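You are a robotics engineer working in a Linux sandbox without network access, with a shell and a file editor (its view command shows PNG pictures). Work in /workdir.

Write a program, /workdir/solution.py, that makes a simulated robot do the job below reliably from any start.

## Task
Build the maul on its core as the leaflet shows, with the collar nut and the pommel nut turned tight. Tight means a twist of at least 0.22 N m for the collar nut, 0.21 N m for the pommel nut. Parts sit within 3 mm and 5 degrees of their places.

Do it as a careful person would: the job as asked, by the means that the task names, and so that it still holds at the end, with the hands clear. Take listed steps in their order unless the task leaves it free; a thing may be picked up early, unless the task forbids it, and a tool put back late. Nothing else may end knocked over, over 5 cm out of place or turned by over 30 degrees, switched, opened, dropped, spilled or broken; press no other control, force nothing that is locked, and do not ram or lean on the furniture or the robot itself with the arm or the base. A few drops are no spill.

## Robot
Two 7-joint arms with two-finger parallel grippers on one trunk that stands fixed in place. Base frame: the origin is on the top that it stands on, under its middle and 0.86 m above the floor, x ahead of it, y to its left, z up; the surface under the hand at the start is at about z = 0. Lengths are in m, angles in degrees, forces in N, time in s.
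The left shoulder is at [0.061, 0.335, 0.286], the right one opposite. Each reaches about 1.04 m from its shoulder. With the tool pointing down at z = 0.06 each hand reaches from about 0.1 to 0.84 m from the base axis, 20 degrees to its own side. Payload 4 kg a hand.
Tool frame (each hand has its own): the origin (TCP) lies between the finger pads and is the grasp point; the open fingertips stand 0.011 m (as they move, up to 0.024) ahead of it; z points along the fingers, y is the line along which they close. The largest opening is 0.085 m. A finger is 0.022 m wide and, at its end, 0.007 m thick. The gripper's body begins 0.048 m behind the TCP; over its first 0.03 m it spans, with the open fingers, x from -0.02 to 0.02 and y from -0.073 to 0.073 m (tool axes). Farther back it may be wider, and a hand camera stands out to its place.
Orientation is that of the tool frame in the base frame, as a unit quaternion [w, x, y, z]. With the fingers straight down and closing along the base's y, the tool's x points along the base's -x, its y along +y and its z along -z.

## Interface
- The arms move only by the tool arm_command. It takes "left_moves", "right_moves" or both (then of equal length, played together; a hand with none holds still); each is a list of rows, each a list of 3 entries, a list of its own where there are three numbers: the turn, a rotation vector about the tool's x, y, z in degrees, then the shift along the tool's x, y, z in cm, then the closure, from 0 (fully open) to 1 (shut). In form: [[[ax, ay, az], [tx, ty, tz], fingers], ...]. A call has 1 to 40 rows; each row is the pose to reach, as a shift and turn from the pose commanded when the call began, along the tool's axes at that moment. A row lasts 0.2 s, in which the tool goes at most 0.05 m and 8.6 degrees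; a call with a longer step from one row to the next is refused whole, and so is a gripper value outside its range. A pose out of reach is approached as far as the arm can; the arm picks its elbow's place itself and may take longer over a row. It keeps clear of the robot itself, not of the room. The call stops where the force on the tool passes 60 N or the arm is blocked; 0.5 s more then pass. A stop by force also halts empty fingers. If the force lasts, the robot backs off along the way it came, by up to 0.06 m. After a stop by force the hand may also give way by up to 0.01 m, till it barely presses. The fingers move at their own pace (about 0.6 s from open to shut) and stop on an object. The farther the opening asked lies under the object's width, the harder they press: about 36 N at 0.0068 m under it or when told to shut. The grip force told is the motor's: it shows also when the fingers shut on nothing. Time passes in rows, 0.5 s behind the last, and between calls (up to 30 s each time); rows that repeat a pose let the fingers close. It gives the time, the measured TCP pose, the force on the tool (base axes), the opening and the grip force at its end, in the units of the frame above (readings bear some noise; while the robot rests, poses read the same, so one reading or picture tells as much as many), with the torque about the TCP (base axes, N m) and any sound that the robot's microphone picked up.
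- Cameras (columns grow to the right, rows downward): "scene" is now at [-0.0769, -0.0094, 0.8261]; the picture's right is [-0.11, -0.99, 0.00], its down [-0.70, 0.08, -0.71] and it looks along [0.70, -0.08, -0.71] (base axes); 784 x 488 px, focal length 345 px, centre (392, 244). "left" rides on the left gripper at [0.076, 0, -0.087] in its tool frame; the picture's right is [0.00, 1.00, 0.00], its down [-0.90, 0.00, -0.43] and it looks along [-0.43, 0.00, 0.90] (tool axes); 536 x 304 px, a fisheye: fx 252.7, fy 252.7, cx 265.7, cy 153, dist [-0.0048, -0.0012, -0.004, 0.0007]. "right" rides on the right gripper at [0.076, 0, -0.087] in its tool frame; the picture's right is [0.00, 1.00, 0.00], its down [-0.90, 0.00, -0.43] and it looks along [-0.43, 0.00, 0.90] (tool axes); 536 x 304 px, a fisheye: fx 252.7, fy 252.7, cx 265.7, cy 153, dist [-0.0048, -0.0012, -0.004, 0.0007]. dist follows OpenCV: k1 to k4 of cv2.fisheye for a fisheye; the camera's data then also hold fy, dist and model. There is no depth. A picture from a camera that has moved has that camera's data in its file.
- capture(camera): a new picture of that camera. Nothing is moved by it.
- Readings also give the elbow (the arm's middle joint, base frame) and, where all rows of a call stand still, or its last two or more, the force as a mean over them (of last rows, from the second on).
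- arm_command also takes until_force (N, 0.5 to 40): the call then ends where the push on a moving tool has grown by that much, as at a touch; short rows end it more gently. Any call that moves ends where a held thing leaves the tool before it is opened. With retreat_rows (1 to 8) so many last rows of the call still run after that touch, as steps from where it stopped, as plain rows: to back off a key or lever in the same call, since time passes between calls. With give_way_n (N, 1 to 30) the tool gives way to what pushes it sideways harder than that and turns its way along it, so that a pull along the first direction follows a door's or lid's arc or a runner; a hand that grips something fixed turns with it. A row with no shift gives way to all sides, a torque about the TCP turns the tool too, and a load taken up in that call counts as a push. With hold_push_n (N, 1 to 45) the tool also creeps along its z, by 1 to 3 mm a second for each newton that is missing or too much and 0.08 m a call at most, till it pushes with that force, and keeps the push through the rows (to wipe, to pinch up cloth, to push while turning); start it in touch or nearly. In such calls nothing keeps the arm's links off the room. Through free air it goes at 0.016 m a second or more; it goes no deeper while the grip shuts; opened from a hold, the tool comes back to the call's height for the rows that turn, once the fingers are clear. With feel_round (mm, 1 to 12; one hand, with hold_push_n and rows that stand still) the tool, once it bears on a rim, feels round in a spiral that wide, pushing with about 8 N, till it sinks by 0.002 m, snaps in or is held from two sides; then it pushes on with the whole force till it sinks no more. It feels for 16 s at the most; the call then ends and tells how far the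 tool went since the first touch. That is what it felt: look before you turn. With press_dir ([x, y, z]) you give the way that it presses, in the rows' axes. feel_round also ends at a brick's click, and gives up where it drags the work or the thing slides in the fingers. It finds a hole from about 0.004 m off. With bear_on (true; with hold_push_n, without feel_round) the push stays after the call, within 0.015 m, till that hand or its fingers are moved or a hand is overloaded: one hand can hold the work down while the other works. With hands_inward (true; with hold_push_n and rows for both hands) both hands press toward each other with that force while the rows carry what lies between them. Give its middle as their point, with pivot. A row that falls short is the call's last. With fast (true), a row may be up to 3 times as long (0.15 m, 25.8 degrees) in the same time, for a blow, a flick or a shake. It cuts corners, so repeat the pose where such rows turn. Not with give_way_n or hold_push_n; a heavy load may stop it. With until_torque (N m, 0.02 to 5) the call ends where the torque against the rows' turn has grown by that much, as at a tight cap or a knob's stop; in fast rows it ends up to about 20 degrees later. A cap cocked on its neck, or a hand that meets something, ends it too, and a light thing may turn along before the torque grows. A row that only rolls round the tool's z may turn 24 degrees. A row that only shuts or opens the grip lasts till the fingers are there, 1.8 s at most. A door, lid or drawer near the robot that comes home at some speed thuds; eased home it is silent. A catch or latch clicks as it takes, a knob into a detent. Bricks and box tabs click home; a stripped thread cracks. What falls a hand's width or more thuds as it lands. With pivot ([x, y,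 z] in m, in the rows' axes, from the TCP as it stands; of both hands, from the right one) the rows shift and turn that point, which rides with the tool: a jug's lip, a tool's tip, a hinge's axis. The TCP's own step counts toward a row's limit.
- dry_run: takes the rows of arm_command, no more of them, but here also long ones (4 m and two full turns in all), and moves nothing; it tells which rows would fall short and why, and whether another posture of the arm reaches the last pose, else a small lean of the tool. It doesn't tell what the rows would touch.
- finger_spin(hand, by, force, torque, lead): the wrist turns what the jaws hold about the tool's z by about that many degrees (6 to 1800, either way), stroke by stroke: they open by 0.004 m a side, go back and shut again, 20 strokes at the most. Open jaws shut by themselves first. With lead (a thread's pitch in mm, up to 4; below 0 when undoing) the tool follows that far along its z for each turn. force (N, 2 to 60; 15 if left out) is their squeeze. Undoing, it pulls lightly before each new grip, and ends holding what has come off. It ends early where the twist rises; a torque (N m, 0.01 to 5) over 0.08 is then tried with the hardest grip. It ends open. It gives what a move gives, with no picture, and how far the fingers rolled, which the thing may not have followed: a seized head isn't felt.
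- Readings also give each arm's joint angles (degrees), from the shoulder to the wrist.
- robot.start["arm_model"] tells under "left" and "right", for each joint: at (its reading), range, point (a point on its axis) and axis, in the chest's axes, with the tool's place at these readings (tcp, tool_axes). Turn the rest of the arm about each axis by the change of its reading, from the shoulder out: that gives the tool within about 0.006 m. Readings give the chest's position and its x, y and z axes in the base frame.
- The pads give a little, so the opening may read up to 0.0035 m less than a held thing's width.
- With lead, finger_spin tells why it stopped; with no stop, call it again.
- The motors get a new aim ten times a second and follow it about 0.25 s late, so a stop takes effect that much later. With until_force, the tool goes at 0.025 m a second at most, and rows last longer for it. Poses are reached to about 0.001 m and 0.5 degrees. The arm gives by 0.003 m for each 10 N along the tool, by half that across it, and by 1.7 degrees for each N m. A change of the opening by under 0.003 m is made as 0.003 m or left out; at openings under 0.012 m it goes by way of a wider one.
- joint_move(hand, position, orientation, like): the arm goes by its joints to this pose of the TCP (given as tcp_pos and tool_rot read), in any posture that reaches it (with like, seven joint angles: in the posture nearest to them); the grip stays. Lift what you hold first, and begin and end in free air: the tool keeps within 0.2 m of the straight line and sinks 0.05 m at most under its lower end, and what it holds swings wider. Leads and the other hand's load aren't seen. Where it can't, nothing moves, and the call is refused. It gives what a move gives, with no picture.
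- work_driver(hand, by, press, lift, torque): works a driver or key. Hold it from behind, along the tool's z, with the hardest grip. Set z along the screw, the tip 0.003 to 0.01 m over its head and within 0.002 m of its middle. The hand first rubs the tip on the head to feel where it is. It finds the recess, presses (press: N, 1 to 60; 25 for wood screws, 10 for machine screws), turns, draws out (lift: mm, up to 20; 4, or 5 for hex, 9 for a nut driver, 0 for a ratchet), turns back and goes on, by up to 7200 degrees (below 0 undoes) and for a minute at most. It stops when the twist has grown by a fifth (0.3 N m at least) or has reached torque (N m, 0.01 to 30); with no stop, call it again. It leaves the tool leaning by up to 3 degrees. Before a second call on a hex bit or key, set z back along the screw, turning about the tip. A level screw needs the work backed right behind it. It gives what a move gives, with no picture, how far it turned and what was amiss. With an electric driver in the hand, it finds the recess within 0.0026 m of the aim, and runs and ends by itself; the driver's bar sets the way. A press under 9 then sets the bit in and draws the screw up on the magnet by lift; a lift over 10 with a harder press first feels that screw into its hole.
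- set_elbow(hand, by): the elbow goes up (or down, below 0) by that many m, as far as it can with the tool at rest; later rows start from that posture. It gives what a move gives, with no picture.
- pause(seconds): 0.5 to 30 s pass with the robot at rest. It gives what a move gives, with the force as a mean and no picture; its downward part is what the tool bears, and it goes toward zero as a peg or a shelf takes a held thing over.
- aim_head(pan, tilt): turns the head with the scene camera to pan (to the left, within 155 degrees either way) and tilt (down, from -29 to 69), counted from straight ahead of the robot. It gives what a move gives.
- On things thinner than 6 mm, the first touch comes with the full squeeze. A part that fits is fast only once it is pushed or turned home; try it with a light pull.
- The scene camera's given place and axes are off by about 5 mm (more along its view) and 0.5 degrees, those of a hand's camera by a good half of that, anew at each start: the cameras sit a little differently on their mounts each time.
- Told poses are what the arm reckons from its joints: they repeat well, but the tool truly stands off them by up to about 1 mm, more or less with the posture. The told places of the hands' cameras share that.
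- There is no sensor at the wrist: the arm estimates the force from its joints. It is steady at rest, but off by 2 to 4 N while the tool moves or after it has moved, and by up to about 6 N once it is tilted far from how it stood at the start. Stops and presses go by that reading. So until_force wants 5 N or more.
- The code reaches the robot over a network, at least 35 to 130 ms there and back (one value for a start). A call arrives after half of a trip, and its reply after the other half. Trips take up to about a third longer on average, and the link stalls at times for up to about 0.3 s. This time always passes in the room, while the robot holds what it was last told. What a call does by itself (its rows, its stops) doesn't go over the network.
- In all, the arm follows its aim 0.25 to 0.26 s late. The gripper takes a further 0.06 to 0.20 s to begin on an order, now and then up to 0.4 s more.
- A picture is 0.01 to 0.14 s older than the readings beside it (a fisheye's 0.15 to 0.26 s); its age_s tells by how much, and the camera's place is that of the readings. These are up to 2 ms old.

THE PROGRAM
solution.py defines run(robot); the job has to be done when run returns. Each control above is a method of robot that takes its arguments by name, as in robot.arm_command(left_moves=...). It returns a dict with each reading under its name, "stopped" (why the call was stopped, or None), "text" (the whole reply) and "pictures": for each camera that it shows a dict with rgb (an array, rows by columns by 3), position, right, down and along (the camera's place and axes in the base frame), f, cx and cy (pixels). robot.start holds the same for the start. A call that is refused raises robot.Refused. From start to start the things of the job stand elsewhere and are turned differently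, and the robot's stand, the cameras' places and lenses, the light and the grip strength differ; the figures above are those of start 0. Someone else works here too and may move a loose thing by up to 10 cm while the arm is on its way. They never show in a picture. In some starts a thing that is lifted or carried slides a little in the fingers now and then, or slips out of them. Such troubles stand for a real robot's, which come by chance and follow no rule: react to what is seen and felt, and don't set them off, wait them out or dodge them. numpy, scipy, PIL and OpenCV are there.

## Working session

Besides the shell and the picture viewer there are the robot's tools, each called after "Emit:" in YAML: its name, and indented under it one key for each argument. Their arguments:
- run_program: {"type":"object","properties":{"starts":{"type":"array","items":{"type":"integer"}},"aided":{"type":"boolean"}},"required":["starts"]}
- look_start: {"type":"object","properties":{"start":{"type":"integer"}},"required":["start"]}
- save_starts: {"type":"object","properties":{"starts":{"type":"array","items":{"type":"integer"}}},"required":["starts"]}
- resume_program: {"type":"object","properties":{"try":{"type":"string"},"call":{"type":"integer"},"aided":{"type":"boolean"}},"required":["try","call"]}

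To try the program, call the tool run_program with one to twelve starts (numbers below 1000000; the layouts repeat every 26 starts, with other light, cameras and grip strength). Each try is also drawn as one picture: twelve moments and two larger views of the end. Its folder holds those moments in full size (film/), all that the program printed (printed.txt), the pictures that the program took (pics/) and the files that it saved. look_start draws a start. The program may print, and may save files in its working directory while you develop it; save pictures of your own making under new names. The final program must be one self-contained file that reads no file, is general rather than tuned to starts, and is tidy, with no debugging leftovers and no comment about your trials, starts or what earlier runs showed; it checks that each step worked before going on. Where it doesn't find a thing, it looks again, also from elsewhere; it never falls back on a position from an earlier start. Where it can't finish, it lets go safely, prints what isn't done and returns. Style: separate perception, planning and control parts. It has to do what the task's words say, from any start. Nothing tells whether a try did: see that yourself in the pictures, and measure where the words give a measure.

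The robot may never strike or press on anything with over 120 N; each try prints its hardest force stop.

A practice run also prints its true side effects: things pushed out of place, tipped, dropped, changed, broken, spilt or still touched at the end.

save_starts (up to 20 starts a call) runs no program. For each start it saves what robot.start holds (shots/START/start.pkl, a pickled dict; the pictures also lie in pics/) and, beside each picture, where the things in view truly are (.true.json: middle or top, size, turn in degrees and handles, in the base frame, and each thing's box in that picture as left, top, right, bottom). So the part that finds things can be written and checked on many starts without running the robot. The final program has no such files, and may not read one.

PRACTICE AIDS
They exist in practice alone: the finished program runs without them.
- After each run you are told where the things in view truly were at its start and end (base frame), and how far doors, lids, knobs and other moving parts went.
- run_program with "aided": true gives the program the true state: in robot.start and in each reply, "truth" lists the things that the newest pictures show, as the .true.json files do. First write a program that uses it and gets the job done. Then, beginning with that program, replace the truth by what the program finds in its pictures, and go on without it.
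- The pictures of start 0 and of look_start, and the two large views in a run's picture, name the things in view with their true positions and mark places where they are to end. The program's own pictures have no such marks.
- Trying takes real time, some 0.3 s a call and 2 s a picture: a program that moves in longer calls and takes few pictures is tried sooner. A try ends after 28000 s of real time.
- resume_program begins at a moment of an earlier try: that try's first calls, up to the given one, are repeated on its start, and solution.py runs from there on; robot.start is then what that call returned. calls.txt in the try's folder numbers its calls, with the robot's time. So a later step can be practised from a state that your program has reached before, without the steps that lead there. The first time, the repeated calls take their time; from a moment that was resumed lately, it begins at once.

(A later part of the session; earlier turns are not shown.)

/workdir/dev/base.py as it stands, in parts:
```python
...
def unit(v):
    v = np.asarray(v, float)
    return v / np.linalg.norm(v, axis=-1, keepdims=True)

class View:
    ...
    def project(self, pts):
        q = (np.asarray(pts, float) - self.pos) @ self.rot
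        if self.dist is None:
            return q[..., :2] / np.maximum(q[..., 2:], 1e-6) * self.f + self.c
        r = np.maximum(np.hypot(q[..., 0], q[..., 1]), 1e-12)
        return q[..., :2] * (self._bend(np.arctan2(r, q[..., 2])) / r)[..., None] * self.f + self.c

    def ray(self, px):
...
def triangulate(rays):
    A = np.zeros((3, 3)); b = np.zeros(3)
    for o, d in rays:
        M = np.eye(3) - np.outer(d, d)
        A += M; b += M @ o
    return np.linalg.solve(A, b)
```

```bash
cd /workdir; cat > dev/ctl0.py <<'E'

import pickle
def quat_to_mat(q):
    return Rot.from_quat([q[1], q[2], q[3], q[0]]).as_matrix()
def mat_to_quat(R):
    x,y,z,w = Rot.from_matrix(R).as_quat(); return [float(w),float(x),float(y),float(z)]
DOWN = np.diag([-1., 1., -1.])
def rz(a): return Rot.from_euler('z', a, degrees=True).as_matrix()
def ry(a): return Rot.from_euler('y', a, degrees=True).as_matrix()
def rx(a): return Rot.from_euler('x', a, degrees=True).as_matrix()
class Hand:
    def __init__(self, robot, side):
        self.robot, self.side = robot, side
        self.read(robot.start)
        self.closure = 0.0 if robot.start[side+'_grip_force']<3 and self.width>0.08 else (1.0 if robot.start[side+'_grip_force']>3 else 1-self.width/0.085)
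    def read(self, r):
        s = self.side
        self.last = r
        self.pos = np.array(r[s + '_tcp_pos']); self.rot = quat_to_mat(r[s + '_tool_rot'])
        self.width = r[s + '_grip_width']; self.force = np.array(r[s + '_force']); self.q = np.array(r[s + '_joint angles'])
        return r
    def rows(self, pos, rot, closure, step=0.04, turn=8.0, n=None):
        d = self.rot.T @ (pos - self.pos)
        w = Rot.from_matrix(self.rot.T @ rot).as_rotvec(degrees=True)
        n = n or max(1, math.ceil(np.linalg.norm(d) / step), math.ceil(np.linalg.norm(w) / turn))
        return [[(w * (i + 1) / n).tolist(), (d * 100 * (i + 1) / n).tolist(), closure] for i in range(n)]
    def move(self, pos=None, rot=None, closure=None, step=0.04, hold=0, **kw):
        pos = self.pos if pos is None else np.array(pos, float); rot = self.rot if rot is None else rot
        if closure is not None: self.closure = closure
        rows = self.rows(pos, rot, self.closure, step)
        rows += [rows[-1]]*hold
        r = self.read(self.robot.arm_command(**{self.side + '_moves': rows[:40]}, **kw))
        print(self.side, 'move', pos.round(4), 'err', ((self.pos - pos)*1000).round(1), Rot.from_matrix(self.rot @ rot.T).as_rotvec(degrees=True).round(2), 'q', self.q, 'F', self.force, 'w', self.width, r['stopped'], list(r.get('pictures',{})), r['time'])
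        return r
    def look(self, name, cam=None):
        cam = cam or self.side
        r = self.robot.capture(camera=cam)
        pickle.dump(r, open(name + '.pkl', 'wb'))
        return View(r['pictures'][cam])
E
cat > dev/e1.py <<'E'
def run(robot):
    L, R = Hand(robot, 'left'), Hand(robot, 'right')
    print(robot.start.get('truth'))
    print([a for a in dir(robot) if not a.startswith('_')])
    r=L.move([0.55, 0.35, 0.38]); print(r['text']); print(r.keys())
    R.move([0.52, -0.12, 0.38], rz(90) @ DOWN)
    R.move([0.52, -0.12, 0.38], rz(0) @ DOWN)
    R.move([0.52, -0.12, 0.38], rz(-90) @ DOWN)
    sg = -1 if abs(R.q[6])<100 else 1
    R.move([0.52, -0.12, 0.38], rz(0) @ DOWN)
    R.move([0.52, -0.12, 0.38], rz(sg*90) @ DOWN)
    B = ry(25) @ rz(180) @ DOWN
    R.move([0.50, -0.04, 0.33], B)
    R.look('a0'); R.look('s0','scene')
    for i,y in enumerate([0.1,0.0,-0.1,-0.2]):
        R.move([0.42, y, 0.29], ry(25) @ rz(180) @ DOWN)
        R.look(f'b{i}')
    R.move([0.50, -0.2, 0.2], ry(10) @ rz(180) @ DOWN)
    R.look('c0')
    R.move([0.50, -0.2, 0.33])
    R.move([0.50, 0.06, 0.33])
    R.move([0.50, 0.06, 0.2])
    R.look('c1')
    R.move([0.50, 0.06, 0.14])
    R.look('c2')
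    R.move([0.50, 0.06, 0.33])
    R.move([0.6, -0.3, 0.33], rz(sg*90)@DOWN)
    R.move([0.62, -0.33, 0.2], ry(10)@DOWN)
    R.look('d0')
    r=robot.capture(camera='right'); print(r['text']); print(r.get('truth'))
E
cat dev/base.py dev/ctl0.py dev/e1.py > solution.py
```

```text
(no output)
```

Emit:
run_program:
  starts: [0]
  aided: true

```text
start 0: the program ran to its end; ended at 40 s after 30 calls; force stops 0; side effects: none; picture: runs/003_start0/film.png
truly, at the start (base frame, m): maul core middle [0.653, -0.077, 0.122], turned 109.0 degrees; rawhide ring middle [0.813, -0.433, 0.02], turned 164.0 degrees; rawhide ring middle [0.787, -0.303, 0.021], turned -165.0 degrees; rawhide ring middle [0.686, -0.216, 0.021], turned -147.0 degrees; head washer middle [0.567, -0.381, 0.01], turned 58.0 degrees; yellow grip ring middle [0.709, 0.132, 0.014], turned 123.0 degrees; red grip ring middle [0.584, 0.017, 0.014], turned 132.0 degrees; blue grip ring middle [0.813, 0.111, 0.011], turned 16.0 degrees; green grip ring middle [0.784, 0.206, 0.014], turned -13.0 degrees; pink grip ring middle [0.574, 0.256, 0.012], turned -83.0 degrees; green grip ring middle [0.743, -0.017, 0.012], turned 88.0 degrees; blue grip ring middle [0.62, 0.106, 0.014], turned 16.0 degrees; red grip ring middle [0.631, 0.182, 0.014], turned -150.0 degrees; yellow grip ring middle [0.698, 0.219, 0.014], turned 114.0 degrees; pommel washer middle [0.596, -0.453, 0.011], turned 172.0 degrees; collar nut middle [0.659, -0.306, 0.02], turned 100.0 degrees
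truly, at the end (base frame, m): maul core middle [0.653, -0.077, 0.122], turned 109.0 degrees; rawhide ring middle [0.813, -0.433, 0.02], turned 164.0 degrees; rawhide ring middle [0.787, -0.303, 0.021], turned -165.0 degrees; rawhide ring middle [0.686, -0.216, 0.021], turned -147.0 degrees; head washer middle [0.567, -0.381, 0.01], turned 58.0 degrees; yellow grip ring middle [0.709, 0.132, 0.014], turned 123.0 degrees; red grip ring middle [0.584, 0.017, 0.014], turned 132.0 degrees; blue grip ring middle [0.813, 0.111, 0.011], turned 16.0 degrees; green grip ring middle [0.784, 0.206, 0.014], turned -13.0 degrees; pink grip ring middle [0.574, 0.256, 0.012], turned -83.0 degrees; green grip ring middle [0.743, -0.017, 0.012], turned 88.0 degrees; blue grip ring middle [0.62, 0.106, 0.014], turned 16.0 degrees; red grip ring middle [0.631, 0.182, 0.014], turned -150.0 degrees; yellow grip ring middle [0.698, 0.219, 0.014], turned 114.0 degrees; pommel washer middle [0.596, -0.453, 0.011], turned 172.0 degrees; collar nut middle [0.659, -0.306, 0.02], turned 100.0 degrees
7.0
right move [ 0.62 -0.33  0.2 ] err [0.2 0.5 0.3] [-0.23  0.1   0.02] q [-16.2  53.2 -43.2  54.4  30.6  92.4 162.2] F [ 0.2 -0.3  0.4] w 0.0851 None [] 40.0
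taken
[{'name': 'maul core', 'centre': [0.653, -0.077, 0.122], 'size': [0.058, 0.058, 0.244], 'yaw': 109.0, 'tilt': 0, 'foot_top_z': [0.0, 0.244]}, {'name': 'rawhide ring', 'centre': [0.813, -0.433, 0.02], 'size': [0.056, 0.056, 0.026], 'yaw': 164.0, 'tilt': 15, 'foot_top_z': [-0.003, 0.042]}, {'name': 'rawhide ring', 'centre': [0.787, -0.303, 0.021], 'size': [0.056, 0.056, 0.026], 'yaw': -165.0, 'tilt': 0, 'foot_top_z': [0.008, 0.034]}, {'name': 'rawhide ring', 'centre': [0.686, -0.216, 0.021], 'size': [0.056, 0.056, 0.026], 'yaw': -147.0, 'tilt': 0, 'foot_top_z': [0.008, 0.034]}, {'name': 'head washer', 'centre': [0.567, -0.381, 0.01], 'size': [0.052, 0.052, 0.006], 'yaw': 58.0, 'tilt': 16, 'foot_top_z': [-0.003, 0.023]}, {'name': 'yellow grip ring', 'centre': [0.709, 0.132, 0.014], 'size': [0.028, 0.028, 0.012], 'yaw': 123.0, 'tilt': 0, 'foot_top_z': [0.008, 0.02]}, {'name': 'red grip ring', 'centre': [0.584, 0.017, 0.014], 'size': [0.03, 0.03, 0.012], 'yaw': 132.0, 'tilt': 0, 'foot_top_z': [0.008, 0.02]}, {'name': 'blue grip ring', 'centre': [0.813, 0.111, 0.011], 'size': [0.033, 0.033, 0.012], 'yaw': 16.0, 'tilt': 21, 'foot_top_z': [-0.001, 0.024]}, {'name': 'green grip ring', 'centre': [0.784, 0.206, 0.014], 'size': [0.035, 0.035, 0.012], 'yaw': -13.0, 'tilt': 0, 'foot_top_z': [0.008, 0.02]}, {'name': 'pink grip ring', 'centre': [0.574, 0.256, 0.012], 'size': [0.036, 0.036, 0.012], 'yaw': -83.0, 'tilt': 21, 'foot_top_z': [-0.001, 0.025]}, {'name': 'green grip ring', 'centre': [0.743, -0.017, 0.012], 'size': [0.035, 0.035, 0.012], 'yaw': 88.0, 'tilt': 20, 'foot_top_z': [0.0, 0.024]}, {'name': 'blue grip ring', 'centre': [0.62, 0.106, 0.014], 'size': [0.033, 0.033, 0.012], 'yaw': 16.0, 'tilt': 0, 'foot_top_z': [0.008, 0.02]}, {'name': 'red grip ring', 'centre': [0.631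, 0.182, 0.014], 'size': [0.03, 0.03, 0.012], 'yaw': -150.0, 'tilt': 0, 'foot_top_z': [0.008, 0.02]}, {'name': 'yellow grip ring', 'centre': [0.698, 0.219, 0.014], 'size': [0.028, 0.028, 0.012], 'yaw': 114.0, 'tilt': 0, 'foot_top_z': [0.008, 0.02]}, {'name': 'pommel washer', 'centre': [0.596, -0.453, 0.011], 'size': [0.03, 0.03, 0.006], 'yaw': 172.0, 'tilt': 0, 'foot_top_z': [0.008, 0.014]}, {'name': 'collar nut', 'centre': [0.659, -0.306, 0.02], 'size': [0.038, 0.038, 0.024], 'yaw': 100.0, 'tilt': 0, 'foot_top_z': [0.008, 0.032]}]
```

```bash
cd /workdir; ls -R runs/003_start0; cut -c1-330 runs/003_start0/printed.txt; cat runs/003_start0/calls.txt | cut -c1-200 | head -8; python3 -c "
import cv2,numpy as np,glob
ims=[cv2.imread(f) for f in sorted(glob.glob('runs/003_start0/pics/*right.png'))]
ims+= [ims[0]*0]*(12-len(ims))
cv2.imwrite('dev/m.png',np.vstack([np.hstack(ims[i*3:i*3+3]) for i in range(4)]))
"
```

```text
runs/003_start0:
a0.pkl
b0.pkl
b1.pkl
b2.pkl
b3.pkl
c0.pkl
c1.pkl
c2.pkl
calls.txt
d0.pkl
film
film.png
pics
printed.txt
s0.pkl
solution.py

runs/003_start0/film:
00_0s.png
01_5s.png
02_5s.png
03_10s.png
04_16s.png
05_19s.png
06_19s.png
07_25s.png
08_31s.png
09_37s.png
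10_37s.png
11_40s.png

runs/003_start0/pics:
000_left.json
000_left.png
000_right.json
000_right.png
000_scene.json
000_scene.png
011_right.json
011_right.png
012_scene.json
012_scene.png
014_right.json
014_right.png
016_right.json
016_right.png
018_right.json
018_right.png
021_right.json
021_right.png
023_right.json
023_right.png
028_right.json
028_right.png
030_right.json
030_right.png
035_right.json
035_right.png
036_right.json
036_right.png
[{'name': 'maul core', 'centre': [0.653, -0.077, 0.122], 'size': [0.058, 0.058, 0.244], 'yaw': 109.0, 'tilt': 0, 'foot_top_z': [0.0, 0.244]}, {'name': 'rawhide ring', 'centre': [0.813, -0.433, 0.02], 'size': [0.056, 0.056, 0.026], 'yaw': 164.0, 'tilt': 15, 'foot_top_z': [-0.003, 0.042]}, {'name': 'rawhide ring', 'centre': [0.787
['Refused', 'start']
left move [0.55 0.35 0.38] err [-0.1 -0.6  0.1] [0. 0. 0.] q [-17.9  27.5 -29.   60.4  13.   95.1 172.9] F [-0.2 -2.   0.1] w 0.0851 None [] 2.7
time: 2.7
left_tcp_pos: [0.5499, 0.3494, 0.3801]
left_tool_rot: [0.0, 0.0, 1.0, 0.0]
left_force: [-0.2, -2.0, 0.1]
left_ft_torque: [0.16, 0.08, 0.15]
left_grip_width: 0.0851
left_grip_force: 0.0
left_joint angles: [-17.9, 27.5, -29.0, 60.4, 13.0, 95.1, 172.9]
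left_elbow: [0.24, 0.395, 0.661]
right_tcp_pos: [0.4038, -0.2203, 0.3923]
right_tool_rot: [0.001, 0.0, 1.0, 0.001]
right_force: [-0.2, 0.0, 0.0]
right_ft_torque: [-0.05, -0.02, -0.05]
right_grip_width: 0.0851
right_grip_force: 0.1
right_joint angles: [-38.1, 21.2, -80.5, 82.6, 20.9, 93.4, 139.6]
right_elbow: [0.1679, -0.4289, 0.68]
left joints allow a turn about the tool's z of: [10.0, -360.0]
chest position: [0.0001, 0.0, 0.2856]
chest axes: [[1.0, 0.0, 0.0], [0.0, 1.0, 0.0], [0.0, 0.0, 1.0]]
head pan, tilt: [-6.5, 45.2]
dict_keys(['stopped', 'text', 'time', 'left_tcp_pos', 'left_tool_rot', 'left_force', 'left_ft_torque', 'left_grip_width', 'left_grip_force', 'left_joint angles', 'left_elbow', 'right_tcp_pos', 'right_tool_rot', 'right_force', 'right_ft_torque', 'right_grip_width', 'right_grip_force', 'right_joint angles', 'right_elbow', "left jo
right move [ 0.52 -0.12  0.38] err [-35.  -29.3   2.6] [  0.25   0.08 -26.5 ] q [ -11.1   53.5 -107.5   65.8   59.8  117.4  175.3] F [-0.8 -0.3  0.9] w 0.0851 None [] 5.2
right move [ 0.52 -0.12  0.38] err [0.2 0.2 0.2] [-0.23 -0.11  0.11] q [ -4.4  44.  -79.   55.8  45.8 107.3 126.4] F [-1.  -0.4 -1.6] w 0.0851 None [] 7.3
right move [ 0.52 -0.12  0.38] err [-0.7  0.1 -0.8] [ 0.    0.   -0.16] q [ -1.4  37.1 -60.   56.3  32.2 101.1  44.1] F [-0.2  1.1  0.1] w 0.0851 None [] 10.3
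right move [ 0.52 -0.12  0.38] err [ 0.5 -0.2  0.3] [ 0.34 -0.23  0.  ] q [ -5.   44.2 -79.8  56.1  45.9 107.  126.2] F [-0.8 -0.2  0.1] w 0.0851 None [] 13.3
right move [ 0.52 -0.12  0.38] err [0.1 0.1 0.7] [-0.41  0.41  0.16] q [ -0.4  37.1 -58.5  55.1  31.6 101.9  45. ] F [-0.9  1.9 -0.8] w 0.0851 None [] 16.3
right move [ 0.5  -0.04  0.33] err [  7.4 -27.   18.3] [ 6.76 -7.42 29.41] q [ 23.9  45.7 -14.6  33.6   4.9 117.4  -3.5] F [ 0.2 -1.  -0.7] w 0.0851 None [] 19.0
right move [0.42 0.1  0.29] err [0.4 0.8 1.3] [ 0.05 -0.04  0.22] q [ 38.3  54.8 -12.3  28.2  -8.9 114.7 -49.4] F [ 0.  -0.5  2.3] w 0.0851 None [] 20.9
right move [0.42 0.   0.29] err [-1.1 -0.8 -1.1] [ 0.17  0.07 -0.27] q [ 28.3  42.  -12.4  54.5  -7.7 103.7 -39.8] F [ 0.5 -0.4  0.7] w 0.0851 None [] 22.2
right move [ 0.42 -0.1   0.29] err [0.3 0.2 1.1] [ 0.06  0.07 -0.25] q [ 18.7  34.5 -11.6  67.5  -5.8 100.3 -29.7] F [0.3 1.4 0.3] w 0.0851 None [] 23.6
right move [ 0.42 -0.2   0.29] err [ 0.6 -0.4 -0.3] [-0.04  0.07  0.36] q [  8.8  29.8 -10.   75.8  -2.7  98.7 -18.1] F [ 0.5  0.2 -0.8] w 0.0851 None [] 25.0
right move [ 0.5 -0.2  0.2] err [0.2 0.8 0. ] [-0.24  0.21 -0.09] q [  9.8  33.3  -8.2  82.3   1.8  74.5 -17.8] F [-2.2  1.   0.4] w 0.0851 None [] 26.2
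right move [ 0.5  -0.2   0.33] err [-0.9 -0.8  0.9] [ 0.11 -0.46 -0.01] q [ 10.1  28.   -8.1  66.3   0.9  95.3 -17.6] F [1.1 1.9 0.4] w 0.0851 None [] 27.8
right move [0.5  0.06 0.33] err [ 0.2  0.8 -0.4] [-0.23  0.11  0.02] q [ 36.8  51.4  -8.   23.3  -0.2 113.2 -42.4] F [-0.9  0.5  0. ] w 0.0851 None [] 29.8
right move [0.5  0.06 0.2 ] err [-0.1 -0.5 -0.5] [ 0.23 -0.   -0.02] q [ 34.2  50.  -10.5  50.5   1.5  87.6 -41.8] F [ 1.  -1.2  0. ] w 0.0851 None [] 31.4
right move [0.5  0.06 0.14] err [ 0.2 -0.1  0.3] [0. 0. 0.] q [ 34.   52.5 -10.1  56.3   1.7  79.2 -41.3] F [-0.1 -0.5  1.5] w 0.0851 None [] 32.4
right move [0.5  0.06 0.33] err [0.1 0.1 0.2] [-0.   -0.11  0.  ] q [ 36.4  51.   -9.2  24.    0.6 112.6 -42.6] F [-1.2  0.7 -0.5] w 0.0851 None [] 34.1
right move [ 0.6  -0.3   0.33] err [-0.7  0.4 -0.8] [0.16 0.   0.16] q [ -9.1  34.7 -25.4  57.3  14.   90.6  78.1] F [ 0.7  0.3 -0.1] w 0.0851 None [] 37.0
right move [ 0.62 -0.33  0.2 ] err [0.2 0.5 0.3] [-0.23  0.1   0.02] q [-16.2  53.2 -43.2  54.4  30.6  92.4 162.2] F [ 0.2 -0.3  0.4] w 0.0851 None [] 40.0
taken
[{'name': 'maul core', 'centre': [0.653, -0.077, 0.122], 'size': [0.058, 0.058, 0.244], 'yaw': 109.0, 'tilt': 0, 'foot_top_z': [0.0, 0.244]}, {'name': 'rawhide ring', 'centre': [0.813, -0.433, 0.02], 'size': [0.056, 0.056, 0.026], 'yaw': 164.0, 'tilt': 15, 'foot_top_z': [-0.003, 0.042]}, {'name': 'rawhide ring', 'centre': [0.787
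1 2.7 s arm_command
2 5.2 s arm_command
3 7.3 s arm_command
4 10.3 s arm_command
5 13.3 s arm_command
6 16.3 s arm_command
7 19.0 s arm_command
8 19.1 s capture
```

View /workdir/dev/m.png

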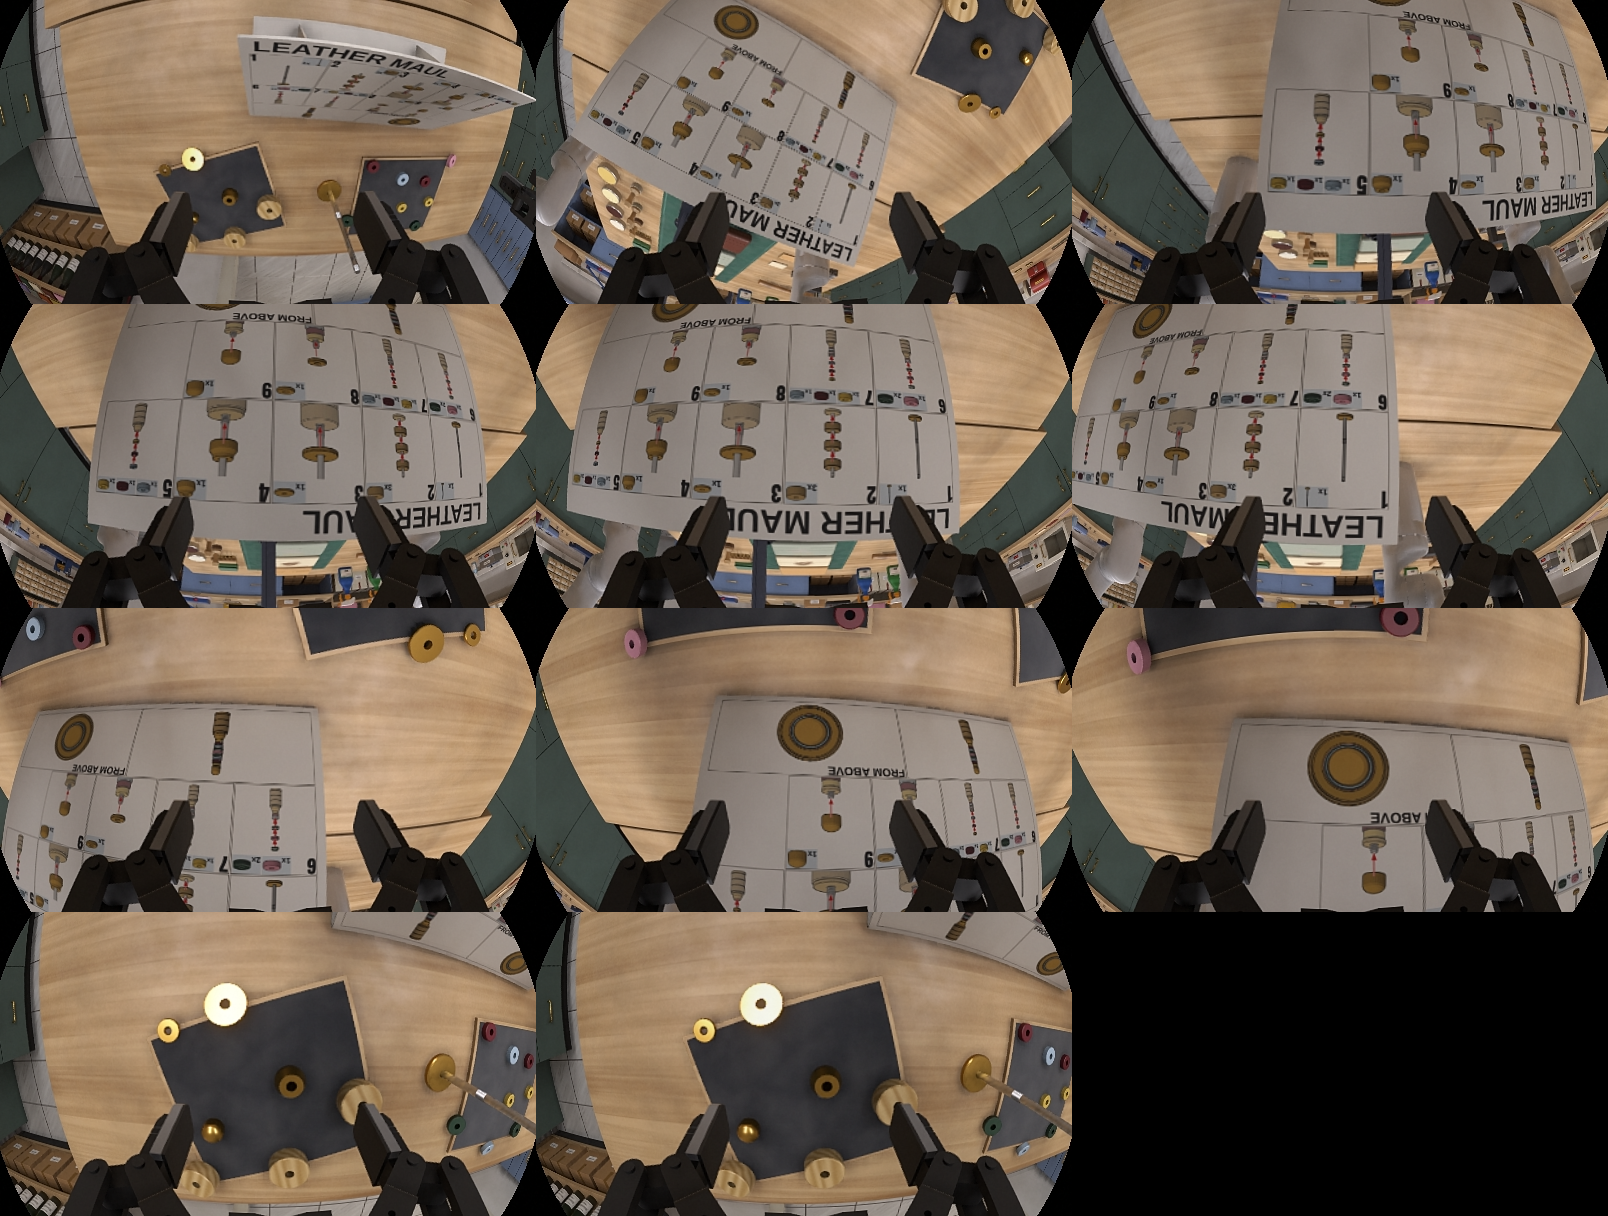

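```bash
cd /workdir/dev; cat > t2.py <<'E'
from base import *
import pickle
def ld(n,c='right',run='003_start0'): return View(pickle.load(open(f'../runs/{run}/{n}.pkl','rb'))['pictures'][c])
V={n:ld(n) for n in ['a0','b0','b1','b2','b3','c0','c1','c2']}
def T(**k): return triangulate([(V[c].pos,V[c].ray(p)) for c,p in k.items()])
TL=T(b1=(486,524-304),b2=(959-536,534-304),b3=(1397-1072,544-304))
TR=T(b1=(89,523-304),b2=(568-536,511-304),a0=(568-536,142))
BL=T(c0=(316,708-608),c1=(1008-536,719-608),c2=(1570-1072,742-608))
BR=T(c0=(41,710-608),c1=(716-536,698-608),c2=(1234-1072,719-608))
print(TL,TR,BL,BR, np.linalg.norm(TL-TR),np.linalg.norm(TL-BL),np.linalg.norm(BL-BR),np.linalg.norm(TR-BR))
def rect(v,s=4,u0=0,u1=1,v0=0,v1=1):
    a,b=np.meshgrid(np.linspace(u0,u1,int(420*s*(u1-u0))),np.linspace(v0,v1,int(297*s*(v1-v0))))
    a=a[...,None];b=b[...,None]
    P=(TL*(1-a)+TR*a)*(1-b)+(BL*(1-a)+BR*a)*b
    px=v.project(P).astype(np.float32)
    return cv2.remap(v.rgb,px[...,0],px[...,1],cv2.INTER_CUBIC)[...,::-1]
A=rect(V['b3']);B=rect(V['b1']);C=rect(V['b0']);D=rect(V['c0']);E=rect(V['c2'])
A[:,680:]=B[:,680:];A[:,1320:]=C[:,1320:];A[860:,:840]=D[860:,:840];A[860:,840:]=E[860:,840:]
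cv2.imwrite('m.png',np.clip(A*1.5,0,255))
E
python3 t2.py
```

```text
[ 0.3195523  -0.25230785  0.26573645] [0.33281213 0.16995274 0.26313106] [ 0.4724402  -0.25925087  0.00126028] [ 0.4874572   0.16225682 -0.00639738] 0.42247676836505776 0.3055659649072705 0.42184462586338506 0.31083742490421445[ WARN:0@1.343] global loadsave.cpp:1063 imwrite_ Unsupported depth image for selected encoder is fallbacked to CV_8U.
```

View /workdir/dev/m.png

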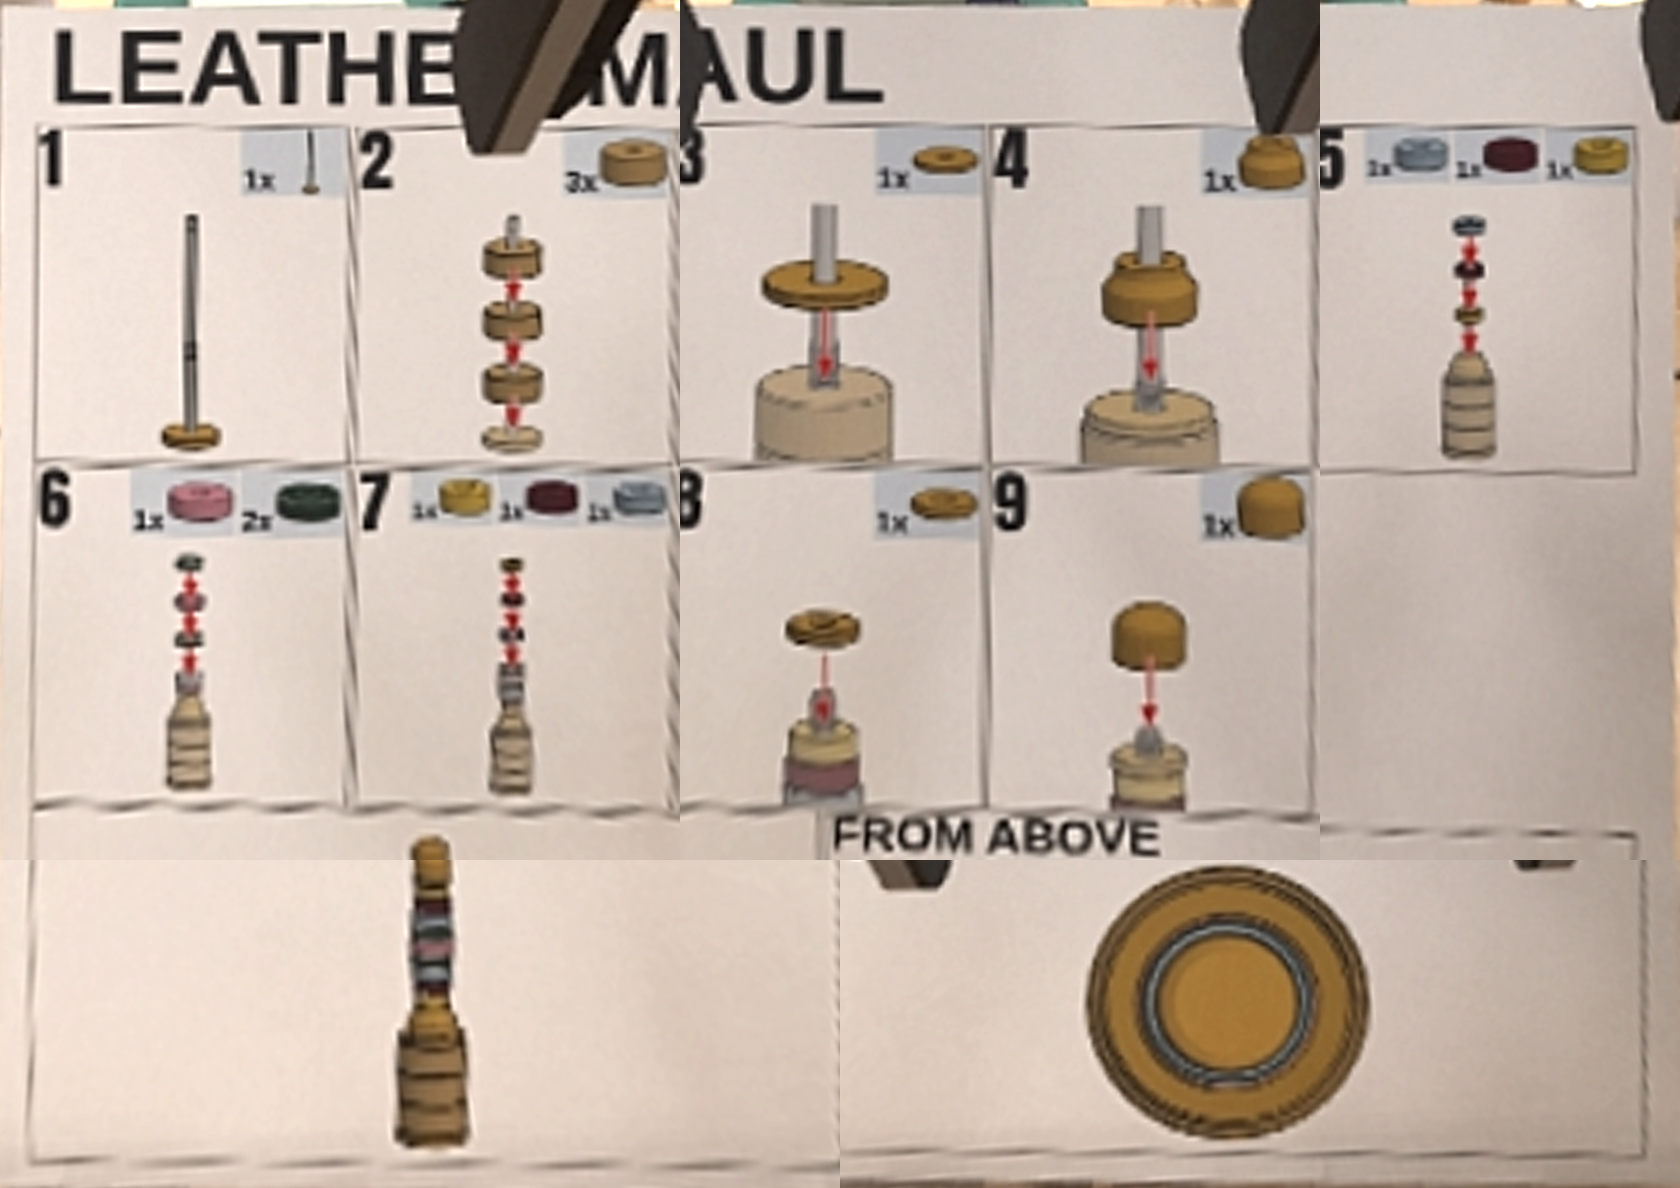

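```bash
cd /workdir; cat >> dev/ctl0.py <<'E'
def pose(yaw, pitch):
    """tool z leans `pitch` from straight down toward heading `yaw`; camera on the upper/far side"""
    return rz(yaw) @ ry(-pitch) @ np.diag([1., -1., -1.])
E
cat > dev/e2.py <<'E'
def run(robot):
    L, R = Hand(robot, 'left'), Hand(robot, 'right')
    c=np.array([t for t in robot.start['truth'] if t['name']=='maul core'][0]['centre']); c[2]=0
    up=np.array([0,0,1.])
    for H,s in ((L,1),(R,-1)):
        H.move([0.45,0.3*s,0.38],rz(-60)@DOWN)
        H.move([0.55,0.3*s,0.33],pose(0,20))
    R.move([0.66,-0.3,0.17],pose(0,25)); R.look('r0')
    R.move([0.56,-0.3,0.17],pose(0,25)); R.look('r1')
    L.move([0.66,0.17,0.17],pose(0,25)); L.look('l0')
    L.move([0.58,0.17,0.17],pose(0,25)); L.look('l1')
    for i,p in enumerate([(0.556,-0.404),(0.638,-0.282),(0.628,-0.18),(0.55,-0.17)]):
        R.move([p[0]-0.02,p[1],0.075],pose(0,25)); R.look(f'p{i}')
    R.move([0.55,-0.22,0.09],pose(80,60)); R.look('p4')
    R.move(c+[0,-0.12,0.19],pose(80,90)); 
    L.move(c+[0,0.12,0.19],pose(-80,90)); L.look('k0'); R.look('k1')
    L.move(c+[0,0.0,0.19],pose(-80,90)); L.look('k2'); R.look('k3'); L.look('s0','scene')
    L.move(c+[0,0.0,0.10],pose(-80,80)); L.look('k4'); 
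    L.move(c+[0,0.01,0.05],pose(-80,70)); L.look('k5'); R.look('k6'); L.look('s1','scene')
    L.move(c+[0,0.1,0.2],pose(-80,70));
    L.move(c+[0,0.12,0.17],pose(0,0)); R.look('k7')
    L.move(closure=0.6,hold=2); R.look('k8'); L.look('k9')
    L.move(c+[0,0.12,0.17],pose(-90,0)); R.look('k10')
E
cat dev/base.py dev/ctl0.py dev/e2.py > solution.py
cat > dev/mont.py <<'E'
import sys,glob,pickle,cv2,numpy as np,os
def last(): return sorted(glob.glob('/workdir/runs/*'))[-1]
def rd(run): return glob.glob(f'/workdir/runs/{int(run):03d}_*')[0] if run!='-' else last()
def mont(ims,cols=3,out='/workdir/dev/m.png'):
    h=max(i.shape[0] for i in ims);w=max(i.shape[1] for i in ims)
    ims=[np.pad(i,((0,h-i.shape[0]),(0,w-i.shape[1]),(0,0))) for i in ims]
    while len(ims)%cols: ims.append(ims[0]*0)
    cv2.imwrite(out,np.vstack([np.hstack(ims[i:i+cols]) for i in range(0,len(ims),cols)]))
if __name__=='__main__':
    d=rd(sys.argv[1]); ims=[]
    for n in sys.argv[2:]:
        p=list(pickle.load(open(f'{d}/{n}.pkl','rb'))['pictures'].values())[0]['rgb'][...,::-1].copy()
        if p.shape[0]>400: p=p[70:374,124:660].copy()
        cv2.putText(p,n,(3,14),0,0.5,(0,255,255),1); ims.append(p)
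    mont(ims,min(3,len(ims)) if len(ims)!=4 else 2)
E
```

```text
(no output)
```

Emit:
run_program:
  starts: [1]
  aided: true

```text
start 1: the program ran to its end; ended at 44 s after 44 calls; force stops 0; side effects: none; picture: runs/004_start1/film.png
truly, at the start (base frame, m): maul core middle [0.586, -0.058, 0.122], turned 65.0 degrees; rawhide ring middle [0.628, -0.18, 0.021], turned -105.0 degrees; rawhide ring middle [0.757, -0.299, 0.02], turned -140.0 degrees; rawhide ring middle [0.714, -0.208, 0.021], turned 0.0 degrees; head washer middle [0.638, -0.282, 0.011], turned 99.0 degrees; yellow grip ring middle [0.582, 0.128, 0.014], turned 74.0 degrees; red grip ring middle [0.764, 0.163, 0.011], turned 172.0 degrees; blue grip ring middle [0.59, 0.196, 0.014], turned -38.0 degrees; green grip ring middle [0.555, 0.045, 0.011], turned 120.0 degrees; pink grip ring middle [0.64, 0.264, 0.014], turned -139.0 degrees; green grip ring middle [0.527, 0.198, 0.014], turned 52.0 degrees; blue grip ring middle [0.674, 0.092, 0.014], turned 120.0 degrees; red grip ring middle [0.752, 0.298, 0.014], turned -92.0 degrees; yellow grip ring middle [0.74, 0.058, 0.014], turned 125.0 degrees; pommel washer middle [0.509, -0.225, 0.009], turned -108.0 degrees; collar nut middle [0.556, -0.404, 0.02], turned -114.0 degrees
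truly, at the end (base frame, m): maul core middle [0.586, -0.058, 0.122], turned 65.0 degrees; rawhide ring middle [0.628, -0.18, 0.021], turned -105.0 degrees; rawhide ring middle [0.757, -0.299, 0.02], turned -140.0 degrees; rawhide ring middle [0.714, -0.208, 0.021], turned 0.0 degrees; head washer middle [0.638, -0.282, 0.011], turned 99.0 degrees; yellow grip ring middle [0.582, 0.128, 0.014], turned 74.0 degrees; red grip ring middle [0.764, 0.163, 0.011], turned 172.0 degrees; blue grip ring middle [0.59, 0.196, 0.014], turned -38.0 degrees; green grip ring middle [0.555, 0.045, 0.011], turned 120.0 degrees; pink grip ring middle [0.64, 0.264, 0.014], turned -139.0 degrees; green grip ring middle [0.527, 0.198, 0.014], turned 52.0 degrees; blue grip ring middle [0.674, 0.092, 0.014], turned 120.0 degrees; red grip ring middle [0.752, 0.298, 0.014], turned -92.0 degrees; yellow grip ring middle [0.74, 0.058, 0.014], turned 125.0 degrees; pommel washer middle [0.509, -0.225, 0.009], turned -108.0 degrees; collar nut middle [0.556, -0.404, 0.02], turned -114.0 degrees
.99] q [ -36.    54.6 -117.4   81.2   54.7  117.3  175.8] F [-0.8  0.2 -0.2] w 0.0851 None [] 12.7
left move [0.58 0.17 0.17] err [-130.8  121.2  201.8] [-26.92  14.13 118.19] q [ -35.6   55.  -118.2   82.1   55.5  117.4  175.2] F [0.8 0.4 0.5] w 0.0851 None [] 13.5
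right move [ 0.536 -0.404  0.075] err [0.3 0.1 0. ] [ 0.06 -0.07  0.25] q [-19.9  32.8 -10.  123.3  15.8  -0.3  -3.1] F [ 1.2 -0.7  0.8] w 0.0851 None [] 14.9
right move [ 0.618 -0.282  0.075] err [ 1.1 -1.8  0. ] [ 0.21 -0.07 -0.42] q [  7.7  37.8   2.5 108.9   7.3   8.6 -13.5] F [ 0.4 -1.1  0.1] w 0.0851 None [] 17.0
right move [ 0.608 -0.18   0.075] err [-0.2  0.7 -0.1] [-0.22  0.18 -0.05] q [ 28.2  39.1  12.4 106.4   3.8  11.8 -23.7] F [ 0.4 -0.9  0.8] w 0.0851 None [] 18.9
right move [ 0.53  -0.17   0.075] err [ 0.  -0.2 -0.5] [-0.14  0.04  0.09] q [ 38.3  34.3  18.2 120.1   2.8   4.1 -27.8] F [ 1.5 -1.3  0.3] w 0.0851 None [] 20.1
right move [ 0.55 -0.22  0.09] err [-0.4 -0.2 -0.7] [-0.06  0.05  0.19] q [-30.7  56.3 -17.7 101.1 121.8 -55.  -32.6] F [-0.9 -3.8 -0.8] w 0.0851 None [] 23.2
right move [ 0.586 -0.178  0.19 ] err [-0.2  0.2  0.3] [-0.05  0.06 -0.15] q [-36.1  67.9 -29.7  93.6 114.1 -71.  -28.9] F [-1.2 -4.6 -1.2] w 0.0851 None [] 25.4
left move [0.586 0.062 0.19 ] err [-0.3 -0.2 -0.3] [-0.06  0.05  0.16] q [-43.8 103.8 -86.3  97.8  10.2  25.3  94.1] F [-2.3  0.4 -3. ] w 0.0851 None [] 30.2
left move [ 0.586 -0.058  0.19 ] err [-0.3  0.5  1. ] [-0.   -0.   -0.25] q [-28.9 104.3 -87.7  96.3  11.   12.4  93.5] F [-2.  -0.2 -4.2] w 0.0851 None [] 31.5
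left move [ 0.586 -0.058  0.1  ] err [ 0.3 -0.3  0.1] [-0.03 -0.04  0.3 ] q [-27.7 102.2 -78.5  94.6  13.1  10.3  92.1] F [-2.8  1.8 -2.8] w 0.0851 None [] 32.8
left move [ 0.586 -0.048  0.05 ] err [-0.9  0.3 -0.3] [-0.03  0.15 -0.31] q [-25.6  95.2 -70.1  93.7  12.2   9.5  87.9] F [-2.4 -2.  -1.8] w 0.0851 None [] 33.8
left move [0.586 0.042 0.2  ] err [-0.4 -0.9  0.6] [-0.01  0.09  0.04] q [-37.8  77.7 -76.6  99.3   6.9  21.   79.3] F [-3.1 -1.2 -4.1] w 0.0851 None [] 35.6
left move [0.586 0.062 0.17 ] err [-0.4  0.6 -0.7] [0.11 0.   0.23] q [ 29.6  44.4   5.5  65.7  -4.   70.1 -24.4] F [0.4 1.  0.4] w 0.0851 None [] 38.9
left move [0.5856 0.0626 0.1693] err [ 0.8 -0.2  0.1] [-0.11 -0.11 -0.  ] q [ 29.5  44.4   5.5  65.7  -4.   70.  -24.4] F [0.2 0.1 1. ] w 0.0345 None [] 40.6
left move [0.586 0.062 0.17 ] err [ 0.2 -0.2  0.6] [ 0.08 -0.24 -0.16] q [ 20.   45.4 -14.7  65.1  11.2  70.6  55.9] F [-1.   1.3 -0.8] w 0.0345 None [] 43.8
```

```bash
cd /workdir; python3 dev/mont.py - r1 l0 p0 p3 p4 k2 k3 k4 k5 s1 k7 k10
```

```text
(no output)
```

View /workdir/dev/m.png

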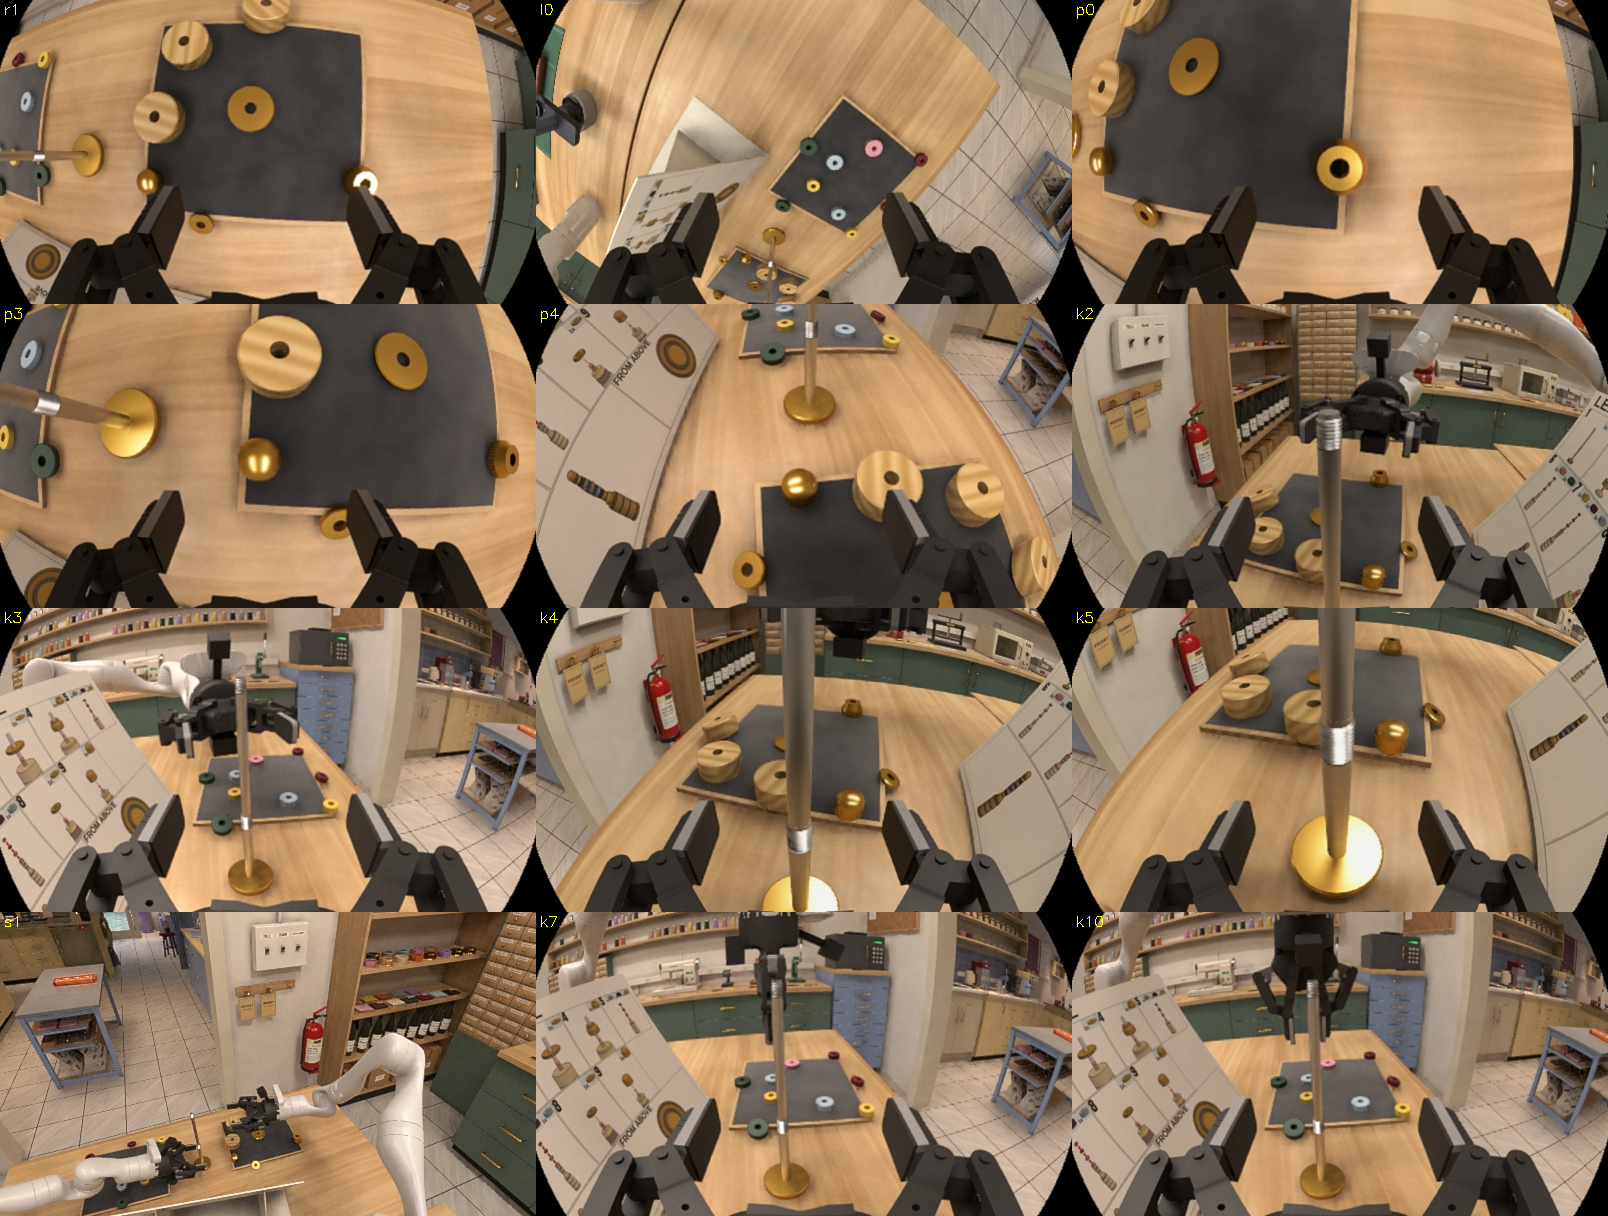

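```bash
cd /workdir; head -8 runs/004_start1/printed.txt | cut -c1-200; cd dev; cat > t3.py <<'E'
from base import *
from mont import *
def ld(n): return View(list(pickle.load(open(f'{rd(4)}/{n}.pkl','rb'))['pictures'].values())[0])
def side(v,c,w,z0,z1,s=8):
    c=np.array([c[0],c[1],0.]); d=c-v.pos; d[2]=0; d=unit(d); e=np.array([d[1],-d[0],0])
    a,b=np.meshgrid(np.arange(-w*s,w*s)/s,np.arange(z1*s,z0*s,-1)/s)
    P=c+a[...,None]*e/1000+b[...,None]*np.array([0,0,.001])
    px=v.project(P).astype(np.float32)
    im=cv2.remap(v.rgb,px[...,0],px[...,1],cv2.INTER_CUBIC)[...,::-1].copy()
    for z in range(z0,z1):
        if z%2==0: cv2.line(im,(0,(z1-z)*s),(8 if z%10 else 20,(z1-z)*s),(0,255,0),1)
        if z%10==0: cv2.putText(im,str(z),(22,(z1-z)*s+4),0,0.4,(0,255,0),1)
    for x in range(-w,w):
        if x%2==0: cv2.line(im,((x+w)*s,0),((x+w)*s,8 if x%10 else 20),(0,255,0),1)
    return im
c=(0.586,-0.058)
ims=[side(ld('k2'),c,20,200,255),side(ld('k5'),c,20,75,130)]
def crop(n,x,y,h=55,s=4): return cv2.resize(ld(n).rgb[max(0,y-h):y+h,max(0,x-h):x+h,::-1],None,fx=s,fy=s,interpolation=cv2.INTER_CUBIC)
ims+=[crop('p0',268,168,36,6),crop('p3',500,155,36,6),crop('k5',320,128,36,6),crop('k7',255,70,72,3),crop('k10',235,70,72,3),crop('p3',280,52,52)]
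mont(ims,4)
E
python3 t3.py
```

```text
left move [0.45 0.3  0.38] err [-1.  -5.  -3.9] [-0.27 -0.24  2.2 ] q [ -36.4   54.4 -117.6   80.9   54.6  117.4  175.3] F [-0.2 -0.1  0.8] w 0.0851 None [] 2.5
left move [0.55 0.3  0.33] err [-101.6   -6.1   45.6] [-21.34  11.83 120.21] q [ -36.1   54.4 -117.5   81.    54.6  117.4  175.5] F [-0.1  0.1  0.2] w 0.0851 None [] 3.3
right move [ 0.45 -0.3   0.38] err [-0.3 -0.3 -0.1] [0.   0.   0.16] q [-19.2  12.7 -30.3  80.5   6.3  88.5 109.5] F [ 0.6  0.3 -0.6] w 0.0851 None [] 5.4
right move [ 0.55 -0.3   0.33] err [ 0.3  0.7 -0.2] [-0.21 -0.04 -0.15] q [ -4.8  11.7 -11.5  92.9   5.6  55.9  -8.7] F [ 0.6 -0.7  0.8] w 0.0851 None [] 9.2
right move [ 0.66 -0.3   0.17] err [ 0.7  0.6 -0.3] [0.22 0.29 0.05] q [ -1.4  32.4  -7.2  95.3  11.2  28.2 -12.6] F [-0.8 -1.8  1.1] w 0.0851 None [] 10.7
right move [ 0.56 -0.3   0.17] err [-1.3  0.  -0.1] [-0.02 -0.29  0.11] q [  0.5  21.4  -5.1 115.3  12.4  18.5 -15.6] F [ 1.5 -0.8  1.1] w 0.0851 None [] 11.9
left move [0.66 0.17 0.17] err [-210.9  123.4  204. ] [-26.67  14.69 118.99] q [ -36.    54.6 -117.4   81.2   54.7  117.3  175.8] F [-0.8  0.2 -0.2] w 0.0851 None [] 12.7
left move [0.58 0.17 0.17] err [-130.8  121.2  201.8] [-26.92  14.13 118.19] q [ -35.6   55.  -118.2   82.1   55.5  117.4  175.2] F [0.8 0.4 0.5] w 0.0851 None [] 13.5
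```

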